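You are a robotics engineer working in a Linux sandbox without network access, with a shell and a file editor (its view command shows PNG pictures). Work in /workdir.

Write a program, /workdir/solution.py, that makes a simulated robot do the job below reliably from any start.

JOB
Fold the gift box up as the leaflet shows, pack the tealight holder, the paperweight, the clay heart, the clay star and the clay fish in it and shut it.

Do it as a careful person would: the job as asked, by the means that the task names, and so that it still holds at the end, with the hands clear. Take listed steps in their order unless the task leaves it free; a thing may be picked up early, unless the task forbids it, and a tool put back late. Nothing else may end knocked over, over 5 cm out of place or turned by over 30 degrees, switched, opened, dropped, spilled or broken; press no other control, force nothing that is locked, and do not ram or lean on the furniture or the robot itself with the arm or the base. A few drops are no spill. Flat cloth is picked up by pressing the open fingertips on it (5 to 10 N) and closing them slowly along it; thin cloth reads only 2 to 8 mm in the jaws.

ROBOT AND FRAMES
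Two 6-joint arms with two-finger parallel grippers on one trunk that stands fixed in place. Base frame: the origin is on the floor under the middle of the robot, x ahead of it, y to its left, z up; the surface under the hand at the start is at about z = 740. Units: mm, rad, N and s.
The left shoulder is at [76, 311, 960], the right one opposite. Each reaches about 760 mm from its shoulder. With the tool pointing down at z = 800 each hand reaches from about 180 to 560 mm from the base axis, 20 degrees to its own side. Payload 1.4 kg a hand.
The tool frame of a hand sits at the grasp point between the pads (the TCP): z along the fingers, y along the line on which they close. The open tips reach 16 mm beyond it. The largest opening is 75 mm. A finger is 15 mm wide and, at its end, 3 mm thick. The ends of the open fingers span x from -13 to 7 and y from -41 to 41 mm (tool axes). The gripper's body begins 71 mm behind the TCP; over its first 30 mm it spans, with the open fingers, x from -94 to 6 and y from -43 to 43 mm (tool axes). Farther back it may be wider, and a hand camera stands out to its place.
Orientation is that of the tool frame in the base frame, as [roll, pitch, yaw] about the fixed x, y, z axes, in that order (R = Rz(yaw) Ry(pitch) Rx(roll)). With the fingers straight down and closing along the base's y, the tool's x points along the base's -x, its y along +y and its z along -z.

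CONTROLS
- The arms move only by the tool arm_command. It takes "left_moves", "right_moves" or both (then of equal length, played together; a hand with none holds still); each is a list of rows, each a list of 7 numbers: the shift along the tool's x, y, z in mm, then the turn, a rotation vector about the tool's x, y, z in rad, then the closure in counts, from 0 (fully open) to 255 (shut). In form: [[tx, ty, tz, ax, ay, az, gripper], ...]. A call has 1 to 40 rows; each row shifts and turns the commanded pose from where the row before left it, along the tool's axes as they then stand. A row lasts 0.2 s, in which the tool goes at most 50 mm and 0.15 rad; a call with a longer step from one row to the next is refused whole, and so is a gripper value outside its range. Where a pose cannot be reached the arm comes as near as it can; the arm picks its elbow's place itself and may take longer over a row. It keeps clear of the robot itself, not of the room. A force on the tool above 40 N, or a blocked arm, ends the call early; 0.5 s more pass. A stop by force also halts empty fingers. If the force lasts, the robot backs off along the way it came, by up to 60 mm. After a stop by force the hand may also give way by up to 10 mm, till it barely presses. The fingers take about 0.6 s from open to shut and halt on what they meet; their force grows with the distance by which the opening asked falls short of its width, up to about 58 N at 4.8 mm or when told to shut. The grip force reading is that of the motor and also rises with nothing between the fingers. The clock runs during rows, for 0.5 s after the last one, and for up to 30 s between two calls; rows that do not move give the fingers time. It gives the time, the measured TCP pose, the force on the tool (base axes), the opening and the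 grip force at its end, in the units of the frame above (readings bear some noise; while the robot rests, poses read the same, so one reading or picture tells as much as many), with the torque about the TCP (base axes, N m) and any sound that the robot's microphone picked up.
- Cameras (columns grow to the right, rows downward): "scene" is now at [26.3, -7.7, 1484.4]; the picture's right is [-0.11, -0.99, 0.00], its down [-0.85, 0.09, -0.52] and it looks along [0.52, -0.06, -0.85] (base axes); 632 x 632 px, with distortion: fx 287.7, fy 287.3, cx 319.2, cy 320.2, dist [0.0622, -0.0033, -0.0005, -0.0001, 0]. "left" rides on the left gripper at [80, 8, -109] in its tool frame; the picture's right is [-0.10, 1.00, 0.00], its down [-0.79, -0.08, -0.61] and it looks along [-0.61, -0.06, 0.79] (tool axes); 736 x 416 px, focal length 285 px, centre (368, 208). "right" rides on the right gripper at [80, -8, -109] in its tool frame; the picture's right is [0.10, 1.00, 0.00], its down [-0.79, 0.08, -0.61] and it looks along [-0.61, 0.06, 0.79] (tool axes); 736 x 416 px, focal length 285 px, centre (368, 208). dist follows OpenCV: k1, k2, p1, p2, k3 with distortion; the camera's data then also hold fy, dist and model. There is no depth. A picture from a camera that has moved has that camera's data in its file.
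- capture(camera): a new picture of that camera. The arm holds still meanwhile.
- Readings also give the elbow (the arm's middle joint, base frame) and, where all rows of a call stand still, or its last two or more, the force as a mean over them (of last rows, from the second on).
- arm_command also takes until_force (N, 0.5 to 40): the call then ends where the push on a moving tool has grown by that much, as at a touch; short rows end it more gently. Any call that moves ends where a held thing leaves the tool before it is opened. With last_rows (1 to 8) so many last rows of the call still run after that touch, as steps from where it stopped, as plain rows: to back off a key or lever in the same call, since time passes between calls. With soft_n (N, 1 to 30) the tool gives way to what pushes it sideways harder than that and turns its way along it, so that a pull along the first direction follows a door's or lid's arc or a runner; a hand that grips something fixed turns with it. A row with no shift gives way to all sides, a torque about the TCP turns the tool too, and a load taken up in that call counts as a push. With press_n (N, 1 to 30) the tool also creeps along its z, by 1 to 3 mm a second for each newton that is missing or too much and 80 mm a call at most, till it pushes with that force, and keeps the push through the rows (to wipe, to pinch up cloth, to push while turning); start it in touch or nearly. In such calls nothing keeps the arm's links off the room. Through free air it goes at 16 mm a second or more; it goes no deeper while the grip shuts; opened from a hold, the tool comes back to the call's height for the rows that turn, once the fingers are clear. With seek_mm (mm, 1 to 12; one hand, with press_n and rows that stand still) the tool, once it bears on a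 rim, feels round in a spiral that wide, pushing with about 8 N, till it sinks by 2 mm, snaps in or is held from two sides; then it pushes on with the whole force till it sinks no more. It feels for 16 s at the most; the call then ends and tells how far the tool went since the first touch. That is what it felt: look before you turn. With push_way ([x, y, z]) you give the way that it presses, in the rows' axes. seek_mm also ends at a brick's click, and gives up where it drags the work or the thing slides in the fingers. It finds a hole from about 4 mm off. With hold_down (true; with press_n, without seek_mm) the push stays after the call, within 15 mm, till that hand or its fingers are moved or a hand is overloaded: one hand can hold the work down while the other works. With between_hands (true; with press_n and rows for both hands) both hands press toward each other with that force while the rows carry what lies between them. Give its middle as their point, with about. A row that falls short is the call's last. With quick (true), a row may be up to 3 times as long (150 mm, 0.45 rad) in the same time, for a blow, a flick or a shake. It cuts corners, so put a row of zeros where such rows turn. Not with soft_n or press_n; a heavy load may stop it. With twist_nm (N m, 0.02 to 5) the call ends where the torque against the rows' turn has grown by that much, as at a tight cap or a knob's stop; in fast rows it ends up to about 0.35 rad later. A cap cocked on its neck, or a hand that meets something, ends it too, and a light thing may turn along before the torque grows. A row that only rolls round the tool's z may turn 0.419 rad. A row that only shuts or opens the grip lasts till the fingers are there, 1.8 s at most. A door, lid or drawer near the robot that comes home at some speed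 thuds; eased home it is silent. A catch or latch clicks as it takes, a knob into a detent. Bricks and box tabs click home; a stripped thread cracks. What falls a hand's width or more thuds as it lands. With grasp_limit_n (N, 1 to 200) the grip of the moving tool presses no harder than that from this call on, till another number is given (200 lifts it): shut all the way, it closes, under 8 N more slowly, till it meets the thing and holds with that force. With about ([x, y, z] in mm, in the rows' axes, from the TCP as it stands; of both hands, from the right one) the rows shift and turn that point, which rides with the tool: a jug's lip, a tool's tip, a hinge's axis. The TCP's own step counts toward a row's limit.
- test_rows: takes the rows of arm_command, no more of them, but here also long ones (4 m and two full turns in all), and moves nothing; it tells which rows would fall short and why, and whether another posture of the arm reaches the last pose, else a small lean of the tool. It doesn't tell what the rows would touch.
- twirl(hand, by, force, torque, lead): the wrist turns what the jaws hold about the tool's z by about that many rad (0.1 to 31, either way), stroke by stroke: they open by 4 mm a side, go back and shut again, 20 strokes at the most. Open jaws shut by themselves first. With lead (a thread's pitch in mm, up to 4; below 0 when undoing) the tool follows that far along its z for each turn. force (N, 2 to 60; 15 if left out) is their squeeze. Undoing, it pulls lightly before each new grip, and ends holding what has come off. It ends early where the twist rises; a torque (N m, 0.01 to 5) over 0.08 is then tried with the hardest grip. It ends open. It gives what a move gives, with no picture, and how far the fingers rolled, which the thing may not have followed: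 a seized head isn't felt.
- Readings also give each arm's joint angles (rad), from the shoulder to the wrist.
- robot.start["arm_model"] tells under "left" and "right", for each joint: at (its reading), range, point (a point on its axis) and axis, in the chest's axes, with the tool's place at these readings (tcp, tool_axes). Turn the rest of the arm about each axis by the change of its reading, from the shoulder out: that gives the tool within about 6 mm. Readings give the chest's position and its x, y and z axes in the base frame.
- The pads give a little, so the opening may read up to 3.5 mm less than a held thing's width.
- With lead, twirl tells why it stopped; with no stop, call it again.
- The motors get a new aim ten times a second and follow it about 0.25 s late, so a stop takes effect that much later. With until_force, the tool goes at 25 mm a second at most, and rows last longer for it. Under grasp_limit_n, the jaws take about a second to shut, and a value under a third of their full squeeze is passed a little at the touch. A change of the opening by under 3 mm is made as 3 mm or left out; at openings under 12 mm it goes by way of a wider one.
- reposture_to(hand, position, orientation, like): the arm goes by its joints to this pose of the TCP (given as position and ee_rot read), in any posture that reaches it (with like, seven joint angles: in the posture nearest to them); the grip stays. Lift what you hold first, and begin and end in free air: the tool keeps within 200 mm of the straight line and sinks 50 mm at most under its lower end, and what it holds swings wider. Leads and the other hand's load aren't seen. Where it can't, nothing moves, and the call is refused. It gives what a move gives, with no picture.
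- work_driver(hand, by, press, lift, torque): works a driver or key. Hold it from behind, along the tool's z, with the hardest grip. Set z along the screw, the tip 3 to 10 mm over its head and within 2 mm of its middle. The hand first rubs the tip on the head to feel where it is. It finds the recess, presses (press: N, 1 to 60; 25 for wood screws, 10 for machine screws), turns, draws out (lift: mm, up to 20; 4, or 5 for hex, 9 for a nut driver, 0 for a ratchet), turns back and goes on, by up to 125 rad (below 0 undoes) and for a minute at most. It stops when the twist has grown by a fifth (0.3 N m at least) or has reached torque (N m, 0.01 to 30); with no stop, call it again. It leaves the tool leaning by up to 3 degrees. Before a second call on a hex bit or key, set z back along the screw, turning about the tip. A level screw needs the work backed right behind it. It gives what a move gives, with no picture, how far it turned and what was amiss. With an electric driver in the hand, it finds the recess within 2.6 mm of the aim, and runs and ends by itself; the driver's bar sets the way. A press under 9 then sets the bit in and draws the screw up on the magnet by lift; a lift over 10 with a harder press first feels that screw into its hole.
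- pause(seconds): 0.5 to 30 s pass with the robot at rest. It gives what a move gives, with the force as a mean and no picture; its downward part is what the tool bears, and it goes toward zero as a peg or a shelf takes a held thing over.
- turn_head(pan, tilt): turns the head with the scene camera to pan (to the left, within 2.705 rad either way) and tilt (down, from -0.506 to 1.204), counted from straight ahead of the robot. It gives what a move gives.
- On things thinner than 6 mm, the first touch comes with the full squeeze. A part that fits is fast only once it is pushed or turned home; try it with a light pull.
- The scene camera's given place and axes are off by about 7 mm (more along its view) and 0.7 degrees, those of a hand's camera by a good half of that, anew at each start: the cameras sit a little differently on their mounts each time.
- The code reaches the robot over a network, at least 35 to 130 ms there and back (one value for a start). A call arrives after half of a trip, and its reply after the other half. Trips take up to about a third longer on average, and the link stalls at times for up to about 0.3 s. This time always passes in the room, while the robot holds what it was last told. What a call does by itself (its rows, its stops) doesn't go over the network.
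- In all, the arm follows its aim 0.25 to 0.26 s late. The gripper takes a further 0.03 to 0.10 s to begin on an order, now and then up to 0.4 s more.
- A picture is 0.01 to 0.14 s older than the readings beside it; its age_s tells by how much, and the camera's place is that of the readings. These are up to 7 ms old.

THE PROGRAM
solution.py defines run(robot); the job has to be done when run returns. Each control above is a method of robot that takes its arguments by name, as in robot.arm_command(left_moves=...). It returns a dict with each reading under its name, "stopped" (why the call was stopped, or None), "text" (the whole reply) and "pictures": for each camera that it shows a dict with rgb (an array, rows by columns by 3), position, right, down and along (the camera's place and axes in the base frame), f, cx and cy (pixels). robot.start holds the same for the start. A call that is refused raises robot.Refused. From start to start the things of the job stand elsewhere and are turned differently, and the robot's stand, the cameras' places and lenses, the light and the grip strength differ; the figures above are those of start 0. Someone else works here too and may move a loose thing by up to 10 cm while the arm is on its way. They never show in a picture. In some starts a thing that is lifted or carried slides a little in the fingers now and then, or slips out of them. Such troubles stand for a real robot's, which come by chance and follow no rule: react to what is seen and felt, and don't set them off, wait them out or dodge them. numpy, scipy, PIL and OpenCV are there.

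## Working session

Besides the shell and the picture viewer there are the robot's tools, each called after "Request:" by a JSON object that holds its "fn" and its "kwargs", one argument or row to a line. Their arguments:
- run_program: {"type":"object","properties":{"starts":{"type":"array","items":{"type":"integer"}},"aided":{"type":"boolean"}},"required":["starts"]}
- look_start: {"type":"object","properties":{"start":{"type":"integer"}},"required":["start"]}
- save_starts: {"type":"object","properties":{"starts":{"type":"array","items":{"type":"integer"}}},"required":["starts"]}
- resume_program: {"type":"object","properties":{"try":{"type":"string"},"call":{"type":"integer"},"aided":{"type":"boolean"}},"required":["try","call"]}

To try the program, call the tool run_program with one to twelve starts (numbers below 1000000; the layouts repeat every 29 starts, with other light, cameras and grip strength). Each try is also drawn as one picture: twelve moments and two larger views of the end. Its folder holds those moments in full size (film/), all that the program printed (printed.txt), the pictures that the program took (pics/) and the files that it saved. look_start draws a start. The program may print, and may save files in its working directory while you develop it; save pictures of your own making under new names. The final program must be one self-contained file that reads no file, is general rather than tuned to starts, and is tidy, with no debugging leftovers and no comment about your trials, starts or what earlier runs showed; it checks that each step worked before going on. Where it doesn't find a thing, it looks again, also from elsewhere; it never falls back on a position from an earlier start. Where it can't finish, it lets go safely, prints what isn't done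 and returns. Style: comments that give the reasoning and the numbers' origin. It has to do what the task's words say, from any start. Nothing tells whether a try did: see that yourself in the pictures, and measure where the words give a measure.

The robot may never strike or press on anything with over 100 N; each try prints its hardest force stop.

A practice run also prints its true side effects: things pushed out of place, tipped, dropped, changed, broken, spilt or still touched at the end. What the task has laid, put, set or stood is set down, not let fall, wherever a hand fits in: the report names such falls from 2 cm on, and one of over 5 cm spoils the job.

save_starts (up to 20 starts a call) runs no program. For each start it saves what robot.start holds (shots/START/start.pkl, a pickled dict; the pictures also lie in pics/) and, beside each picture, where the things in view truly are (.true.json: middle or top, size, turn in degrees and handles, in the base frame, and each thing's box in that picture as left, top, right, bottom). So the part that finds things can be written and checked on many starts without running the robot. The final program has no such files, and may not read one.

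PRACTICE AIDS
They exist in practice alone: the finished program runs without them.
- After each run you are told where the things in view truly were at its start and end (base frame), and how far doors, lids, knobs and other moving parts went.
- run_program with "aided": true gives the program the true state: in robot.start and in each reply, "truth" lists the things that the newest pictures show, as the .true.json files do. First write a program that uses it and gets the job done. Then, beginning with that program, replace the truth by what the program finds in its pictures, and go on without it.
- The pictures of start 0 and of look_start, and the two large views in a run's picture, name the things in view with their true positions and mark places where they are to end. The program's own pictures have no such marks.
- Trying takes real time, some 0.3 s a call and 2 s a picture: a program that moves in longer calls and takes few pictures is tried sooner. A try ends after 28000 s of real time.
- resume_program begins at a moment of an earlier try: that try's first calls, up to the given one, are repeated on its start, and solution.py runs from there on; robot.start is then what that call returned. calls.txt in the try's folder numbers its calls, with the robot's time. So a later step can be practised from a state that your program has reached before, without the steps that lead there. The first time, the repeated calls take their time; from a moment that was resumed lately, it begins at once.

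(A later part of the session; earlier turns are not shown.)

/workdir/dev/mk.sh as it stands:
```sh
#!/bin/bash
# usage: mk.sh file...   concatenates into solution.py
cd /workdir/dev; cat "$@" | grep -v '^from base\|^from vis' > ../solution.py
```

```bash
cd /workdir && ls && wc -l src/*.py && cat src/mk.sh
```

```text
dev
pics
runs
shots
solution.py
src
start0
tmp
   357 src/1core.py
   477 src/2see.py
   264 src/3station.py
   240 src/4pack.py
   476 src/5fold.py
   189 src/6lid.py
    13 src/7main.py
    61 src/dev.py
  2077 total
#!/bin/bash
# mk.sh [UPTO [RUN INDEX]]  dev build (EXP=file appends an experiment);   mk.sh final  -> clean solution.py
cd /workdir/src
if [ "$1" = final ]; then cat [1-7]*.py | grep -v '# DEV' > ../solution.py; exit; fi
{ cat [1-6]*.py dev.py; echo "UPTO = ${1:-None}"; [ -n "$2" ] && echo "FROM = ('$2', $3)" || echo "FROM = None"; [ -n "$EXP" ] && cat ../$EXP; } > ../solution.py
exit 0
```

```bash
cd /workdir && cat src/1core.py
```

```text
import re
from collections import namedtuple
from functools import partial
from itertools import product

import cv2
import numpy as np
from scipy.ndimage import maximum_filter1d
from scipy.optimize import least_squares
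from scipy.spatial.distance import cdist
from scipy.spatial.transform import Rotation

TABLE = 740.0
HANDS = ("left", "right")
UP = np.array([0, 0, 1.0])
inv, norm = np.linalg.inv, np.linalg.norm


class Trouble(Exception):
    """A step cannot be done or did not go as planned."""


# ---------------------------------------------------------------- geometry

def turn(vector):
    return Rotation.from_rotvec(np.asarray(vector, float)).as_matrix()


def turn_of(matrix):
    return Rotation.from_matrix(matrix[:3, :3]).as_rotvec()


def about(axis, degrees):
    return turn(np.radians(degrees) * np.eye(3)["xyz".index(axis)])


def frame(axes=np.eye(3), origin=(0, 0, 0)):
    pose = np.eye(4)
    pose[:3, :3] = axes
    pose[:3, 3] = origin
    return pose


def small(x):
    return frame(turn(x[3:6]), x[:3])


def carry(pose, points):
    return np.asarray(points, float) @ pose[:3, :3].T + pose[:3, 3]


def unit(vector):
    vector = np.asarray(vector, float)
    return vector / norm(vector, axis=-1, keepdims=True)


def on_table(x, y, yaw):
    return frame(turn([0, 0, yaw]), [x, y, TABLE])


def yaw_of(pose):
    return np.arctan2(pose[1, 0], pose[0, 0])


def between(a, b, share):
    return frame(a[:3, :3] @ turn(share * turn_of(a[:3, :3].T @ b[:3, :3])),
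                 a[:3, 3] + share * (b[:3, 3] - a[:3, 3]))


def stance(facing, lean_x=0.0, lean_y=0.0):
    """Tool axes with the fingers down and the tool's x toward the azimuth `facing`;
    the wrist then leans toward +x and +y by the given degrees."""
    return about("y", lean_x) @ about("x", -lean_y) @ about("z", facing) @ np.diag([1.0, -1.0, -1.0])


# -------------------------------------------------------------------- arms

# The fingertip as the hand cameras show it (tool axes): 11 mm wide, 2.7 mm thick.
TIP_FRONT, TIP_BACK, TIP_Z, TIP_THICK = 6.5, -4.8, 14.8, 2.7
TIP = np.array([1, 0, TIP_Z])
OPEN = 75.0


def hand_balls(opening):
    """Balls (x, y, z, radius; tool axes) that cover a hand, measured in the other hand's pictures."""
    finger = np.array([(1, 1.5, 9, 6), (-3, 3, -4, 10), (-9, 6, -22, 16), (-10, 14, -44, 18), (-38, 14, -47, 17),
                       (-8, 16, -62, 18), (-41, 16, -62, 18), (-74, 16, -62, 18)]) + [0, opening / 2, 0, 0]
    body = [(x, y, -76, 21) for x in (-76, -44, -12) for y in (-25, 25)] \
        + [(-44, 0, z, 34) for z in (-105, -135, -165, -195)] \
        + [(x, 0, -122, 9) for x in (5, 25, 45, 65)] + [(87, 0, -121, 23)]
    return np.vstack([finger, finger * [1, -1, 1, 1], body])


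def apart(a, b):
    """The least distance between two sets of balls."""
    return (cdist(a[:, :3], b[:, :3]) - a[:, 3:] - b[:, 3]).min(initial=999)


# One row's aim: the tool's true pose, the opening, and the push (N, and N mm about the TCP).
Aim = namedtuple("Aim", "pose opening push", defaults=(None, np.zeros(6)))


class Arm:
    """One arm: the maker's kinematics, and corrections fitted to the hand camera's pictures."""

    JOINTS = [0, 1, 3, 4, 5, 6]      # the third reading belongs to no joint
    # Expected size of each correction: joint zeros, base shift and turn, camera
    # shift and turn, sag per N m of gravity, and play.
    SPREAD = np.r_[.02, .015, .015, .06, .04, .05, [12] * 3, [.012] * 3, [3] * 3, [.005] * 3,
                   .0001, .0006, .0006, .0015, .0015, .0001, [.001] * 6]
    STIFFNESS = np.array([80, 80, 80, 10, 10, 10.])      # N m a rad, from pressing on the table
    USUAL = np.r_[[0] * 18, 0, .0004, .0004, .0036, .0022, 0, 0, 0, 0, .002, .002, 0]

    def __init__(self, start, name):
        self.name = name
        self.side = 1 if name == "left" else -1
        model = start["arm_model"][name]
        chest = frame(np.array(start["chest axes"]).T, start["chest position"])
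        self.at, self.limits, points, axes = (np.array(model[key], float)[self.JOINTS]
                                              for key in ("at", "range", "point", "axis"))
        self.limits[2, 0] = .42      # with a straighter elbow the arm lags by centimetres and seconds
        self.points, self.axes = carry(chest, points), unit(axes) @ chest[:3, :3].T
        self.tool = chest @ frame(turn(turn_of(np.array(model["tool_axes"]).T)), model["tcp"])
        s = self.side
        self.given_mount = frame(turn(turn_of(np.array([[-.0975 * s, -.787, -.6092],
                                                        [.9952, -.0771 * s, -.0596 * s],
                                                        [0, -.6121, .7907]]))), [80.15, 7.8 * s, -109.3])
        self.fix = self.USUAL.copy()
        self.read(start)
        self.settle()
        self.opening = self.gap

    def read(self, reply):
        self.joints = np.array(reply[self.name + "_joint angles"], float)[self.JOINTS]
        self.reading = frame(Rotation.from_euler("xyz", reply[self.name + "_ee_rot"]).as_matrix(),
                             reply[self.name + "_position"])
        self.gap = reply[self.name + "_finger_gap"]
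        self.force = np.array(reply[self.name + "_ft_force"], float)
        self.squeeze = reply[self.name + "_finger_force"]

    def settle(self, push=np.zeros(6)):
        """Takes the arm's aim to be where it is, with that push."""
        self.push = push
        self.aim, self.aim_joints = self.pose, self.joints
        self.command = self.chain(self.wound(self.joints, push))[0] @ inv(self.chain(self.joints)[0]) @ self.reading

    def chain(self, joints):
        """The tool's pose by the maker's model, with each joint's place and axis."""
        pose, points, axes = np.eye(4), [], []
        for point, axis, r in zip(self.points, self.axes, turn(self.axes * (joints - self.at)[:, None])):
            points.append(pose[:3, :3] @ point + pose[:3, 3])
            axes.append(pose[:3, :3] @ axis)
            pose = pose @ frame(r, point - r @ point)
        return pose @ self.tool, np.array(points), np.array(axes)

    def gravity(self, joints, push=np.zeros(6)):
        """The load on each joint (N m): gravity, from rough link masses, less the tool's push."""
        tool, p, axes = self.chain(joints)
        centres = np.array([p[0], (p[1] + p[2]) / 2, (p[2] + p[3]) / 2, p[4], p[5], (p[5] + tool[:3, 3]) / 2])
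        weights = np.triu(np.tile(9.81e-3 * np.array([0, 1.4, 1.0, .45, .4, .7]), (6, 1)))
        levers = weights @ centres - weights.sum(1)[:, None] * p
        return levers[:, 0] * axes[:, 1] - levers[:, 1] * axes[:, 0] \
            - (np.cross(axes, tool[:3, 3] - p) @ push[:3] + axes @ push[3:]) / 1000

    def bend(self, joints, fix, torque=None):
        torque = self.gravity(joints) if torque is None else torque
        return fix[:6] + fix[18:24] * torque + fix[24:30] * np.tanh(torque / .1)

    def seat(self, fix):
        return frame(origin=self.points[0]) @ small(fix[6:12]) @ frame(origin=-self.points[0])

    def true_pose(self, joints, fix=None, torque=None):
        fix = self.fix if fix is None else fix
        return self.seat(fix) @ self.chain(joints + self.bend(joints, fix, torque))[0]

    @property
    def pose(self):
        """Where the tool truly is. The pose reading is finer than the joint readings."""
        return self.true_pose(self.joints, torque=self.gravity(self.joints, self.push)) \
            @ inv(self.chain(self.joints)[0]) @ self.reading

    @property
    def mount(self):
        return self.given_mount @ small(self.fix[12:18])

    def solve(self, goal, seed=None, push=np.zeros(6)):
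        """Joint readings at which the tool truly is at goal, and by how many mm they miss it."""
        joints = np.array([0, .8, 1.3, .8, 1.57, 0]) if seed is None else seed.copy()
        goal = inv(self.seat(self.fix)) @ goal
        for step in range(50):
            if step < 3 or step % 4 == 0:
                bend = self.bend(joints, self.fix, self.gravity(joints, push))
            tool, points, axes = self.chain(joints + bend)
            miss = np.r_[goal[:3, 3] - tool[:3, 3], 200 * turn_of(goal[:3, :3] @ tool[:3, :3].T)]
            if norm(miss) < .03:
                break
            slope = np.vstack([np.cross(axes, tool[:3, 3] - points).T, 200 * axes.T])
            change = np.linalg.solve(slope.T @ slope + (10 + miss @ miss / 2) * np.eye(6), slope.T @ miss)
            joints = np.clip(joints + change, *self.limits.T)
        return joints, norm(miss)

    def wound(self, joints, push):
        """The joints' aims at which the soft arm gives that push."""
        tool, points, axes = self.chain(joints)
        return joints + (np.cross(axes, tool[:3, 3] - points) @ push[:3] + axes @ push[3:]) / 1000 / self.STIFFNESS

    def lasting(self, aim, joints=None):
        """The Aim with as much of its push as a call may end on. An arm that ends more than
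        50 mm, and 3.3 mm for each newton, off its command counts as blocked."""
        if not aim.push.any():
            return aim
        joints = self.solve(aim.pose, joints, aim.push)[0]
        lead = norm((self.chain(self.wound(joints, aim.push))[0] - self.chain(joints)[0])[:3, 3])
        return aim._replace(push=aim.push * 40 / max(40, lead - 3.2 * norm(aim.push[:3])))

    def make_up(self, extra, aim, most, plane):
        """The further push (N), at most `most`, that makes up what the fingertips miss of an aim.
        Both count only in a plane, given as the matrix that projects onto it."""
        tool, points, axes = self.chain(self.joints)
        levers = np.cross(axes, carry(tool, TIP) - points) @ plane
        give = levers.T @ (levers / (1000 * self.STIFFNESS[:, None]))      # mm a newton
        extra = extra + .8 * np.linalg.solve(give + np.eye(3), plane @ self.miss(aim))
        return extra * min(1, most / (norm(extra) + 1e-9))

    def miss(self, aim):
        return carry(aim.pose, TIP) - carry(self.pose, TIP)

    def balls(self, joints, opening):
        """Balls that cover the hand, the wrist and the forearm."""
        tool, p, _ = self.chain(joints + self.bend(joints, self.fix))
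        hand = hand_balls(opening)
        arm = [p[2] + s * (p[3] - p[2]) for s in np.linspace(0, 1, 7)] + [p[4], (p[3] + p[4]) / 2]
        centres = carry(self.seat(self.fix), np.vstack([carry(tool, hand[:, :3]), arm]))
        return np.c_[centres, np.r_[hand[:, 3], [50] * 9]]

    def room(self, joints):
        """By how many mm a posture keeps off the joints' limits, a stretched elbow and the robot's own
        front. That front is at x = 157 up to z = 915, and the robot keeps even an open hand off it."""
        limits = np.minimum(joints - self.limits[:, 0], self.limits[:, 1] - joints) @ np.diag([100, 100, 45, 100, 100, 100])
        hand = hand_balls(OPEN)
        x, _, z = carry(self.chain(joints)[0], hand[:, :3]).T - hand[:, 3]
        return min(*limits, np.maximum(x - 157, z - 915).min())


def pushing(aim, extra):
    """The Aim with a further push at the fingertips."""
    return aim._replace(push=aim.push + np.r_[extra, np.cross(aim.pose[:3, :3] @ TIP, extra)])


def closure(opening):
    return float(np.clip(255 * (1 - opening / OPEN), 0, 255))


class Rig:
    """Moves the hands through true poses and keeps the readings."""

    def __init__(self, robot):
        self.robot = robot
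        self.arms = {name: Arm(robot.start, name) for name in HANDS}
        self.left, self.right = self.arms["left"], self.arms["right"]
        self.reply = robot.start
        self.unsure = set()      # the arms whose command a stop has changed
        self.clicked = False

    def other(self, arm):
        return self.left if arm is self.right else self.right

    def take(self, reply):
        self.reply = reply
        self.clicked |= bool(re.search("heard:.*click", reply["text"]))
        for arm in self.arms.values():
            arm.read(reply)
        odd = [l for l in reply["text"].split("\n") if not l.startswith(("time", "left_", "right_", "chest", "head", "left joints", "right joints", "stops so", "stopped in"))]  # DEV
        for a in self.arms.values():  # DEV
            if reply["stopped"] or norm((a.command - a.reading)[:3, 3]) > 47 + 3.3 * norm(a.push[:3]): log("  lead", a.name, round(norm((a.command - a.reading)[:3, 3])), a.push[:3], a.force)  # DEV
        if odd or reply["stopped"]: log("  !!", reply["time"], reply["stopped"], odd)  # DEV

    def rows(self, aims):
        """The rows that take each arm to its Aim. The robot allows 50 mm and 0.15 rad a row."""
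        goals, rows = {}, []
        for arm, aim in aims.items():
            arm.aim, arm.opening, arm.push = aim
            arm.aim_joints, miss = arm.solve(arm.aim, arm.aim_joints, arm.push)
            if miss > 1: log("  !! miss", arm.name, round(miss, 1), arm.aim_joints.round(2))  # DEV
            goals[arm] = arm.chain(arm.wound(arm.aim_joints, arm.push))[0]
        near = apart(*[a.balls(a.aim_joints, a.opening) for a in self.arms.values()]); self.nearest = min(near, getattr(self, "nearest", 999))  # DEV
        ways = [inv(arm.command) @ goal for arm, goal in goals.items()]
        for left in range(int(max(max(norm(way[:3, 3]) / 49, norm(turn_of(way)) / .148) for way in ways)) + 1, 0, -1):
            rows.append({})
            for arm, goal in goals.items():
                way = inv(arm.command) @ goal
                row = np.r_[way[:3, 3], turn_of(way)] / left
                arm.command = arm.command @ small(row)
                rows[-1][arm.name + "_moves"] = [*row.tolist(), closure(arm.opening)]
        return rows

    def play(self, tracks, carrying=False, **options):
        """Runs lists of Aims together, one list an arm."""
        steps = [{arm: track[min(index, len(track) - 1)] for arm, track in tracks.items()}
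                 for index in range(max(map(len, tracks.values())))]
        rows = [(index, row) for index, aims in enumerate(steps) for row in self.rows(aims)]
        for first in range(0, len(rows), 40):
            part = [row for _, row in rows[first:first + 40]]
            self.take(self.robot.arm_command(**{key: [row[key] for row in part] for key in part[0]}, **options))
            stopped = self.reply["stopped"] or ""
            if not stopped and "out of reach" not in self.reply["text"]:
                continue
            row = re.search(r"row (\d+)", stopped or self.reply["text"].split("out of reach")[1])
            index = rows[min(first + int(row.group(1) if row else 1), len(rows)) - 1][0]
            wanted = {arm: Aim(arm.aim, arm.opening, arm.push) for arm in self.arms.values()} | steps[index]
            # A stop makes both hands' commands the measured poses; a row that falls short keeps its push.
            for arm in self.arms.values() if stopped else tracks:
                arm.settle(wanted[arm].push * (not stopped))
                self.unsure.add(arm)
            if carrying or "left the tool" not in stopped:
                raise Trouble(stopped or "a pose was out of reach")
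            # Card that yields between the jaws counts as a lost load, so the pushes are built up again.
            self.play({arm: self.track(arm, aim, 9) for arm, aim in wanted.items()}, **options)
            return self.play({arm: [aims[arm] for aims in steps[index:]] for arm in tracks}, **options)

    @staticmethod
    def track(arm, goals, step=25.0):
        """Rows of at most `step` mm, and a third as many newtons, from the arm's aim through Aims."""
        rows, last = [], Aim(arm.aim, arm.opening, arm.push)
        goals = goals if isinstance(goals, list) else [goals]
        for goal in goals[:-1] + [arm.lasting(goals[-1])]:
            goal = goal._replace(opening=last.opening) if goal.opening is None else goal
            way = inv(last.pose) @ goal.pose
            count = int(np.ceil(max(.5, norm(way[:3, 3]) / step, norm(goal.push[:3] - last.push[:3]) / (step / 3),
                                    norm(turn_of(way)) / min(.13, step / 100))))
            rows += [Aim(between(last.pose, goal.pose, s), goal.opening, last.push + s * (goal.push - last.push))
                     for s in np.arange(1, count + 1) / count]
            last = goal
        return rows

    def move(self, arm, goals, step=25.0, **options):
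        self.play({arm: self.track(arm, goals, step)}, **options)

    def steer(self, arm, aims, most, crease, step=8):
        """Goes through pushing Aims. The card never resists quite as foreseen, so what the fingertips
        miss across the crease is made up by a further push of at most `most` N."""
        extra, across = np.zeros(3), np.eye(3) - np.outer(crease, crease)
        for aim in aims:
            for _ in range(3):
                self.move(arm, pushing(aim, extra), step)
                note(self, "steer", arm, aim, extra)  # DEV
                spent, extra = norm(extra) > most - .1, arm.make_up(extra, aim, most, across)
                if spent or norm(across @ arm.miss(aim)) < 6:
                    break

    def wait(self, seconds):
        self.take(self.robot.pause(seconds=seconds))

    def picture(self, camera):
        reply = self.robot.capture(camera=camera)
        keep(self, camera, reply)  # DEV
        return reply["pictures"][camera]
```

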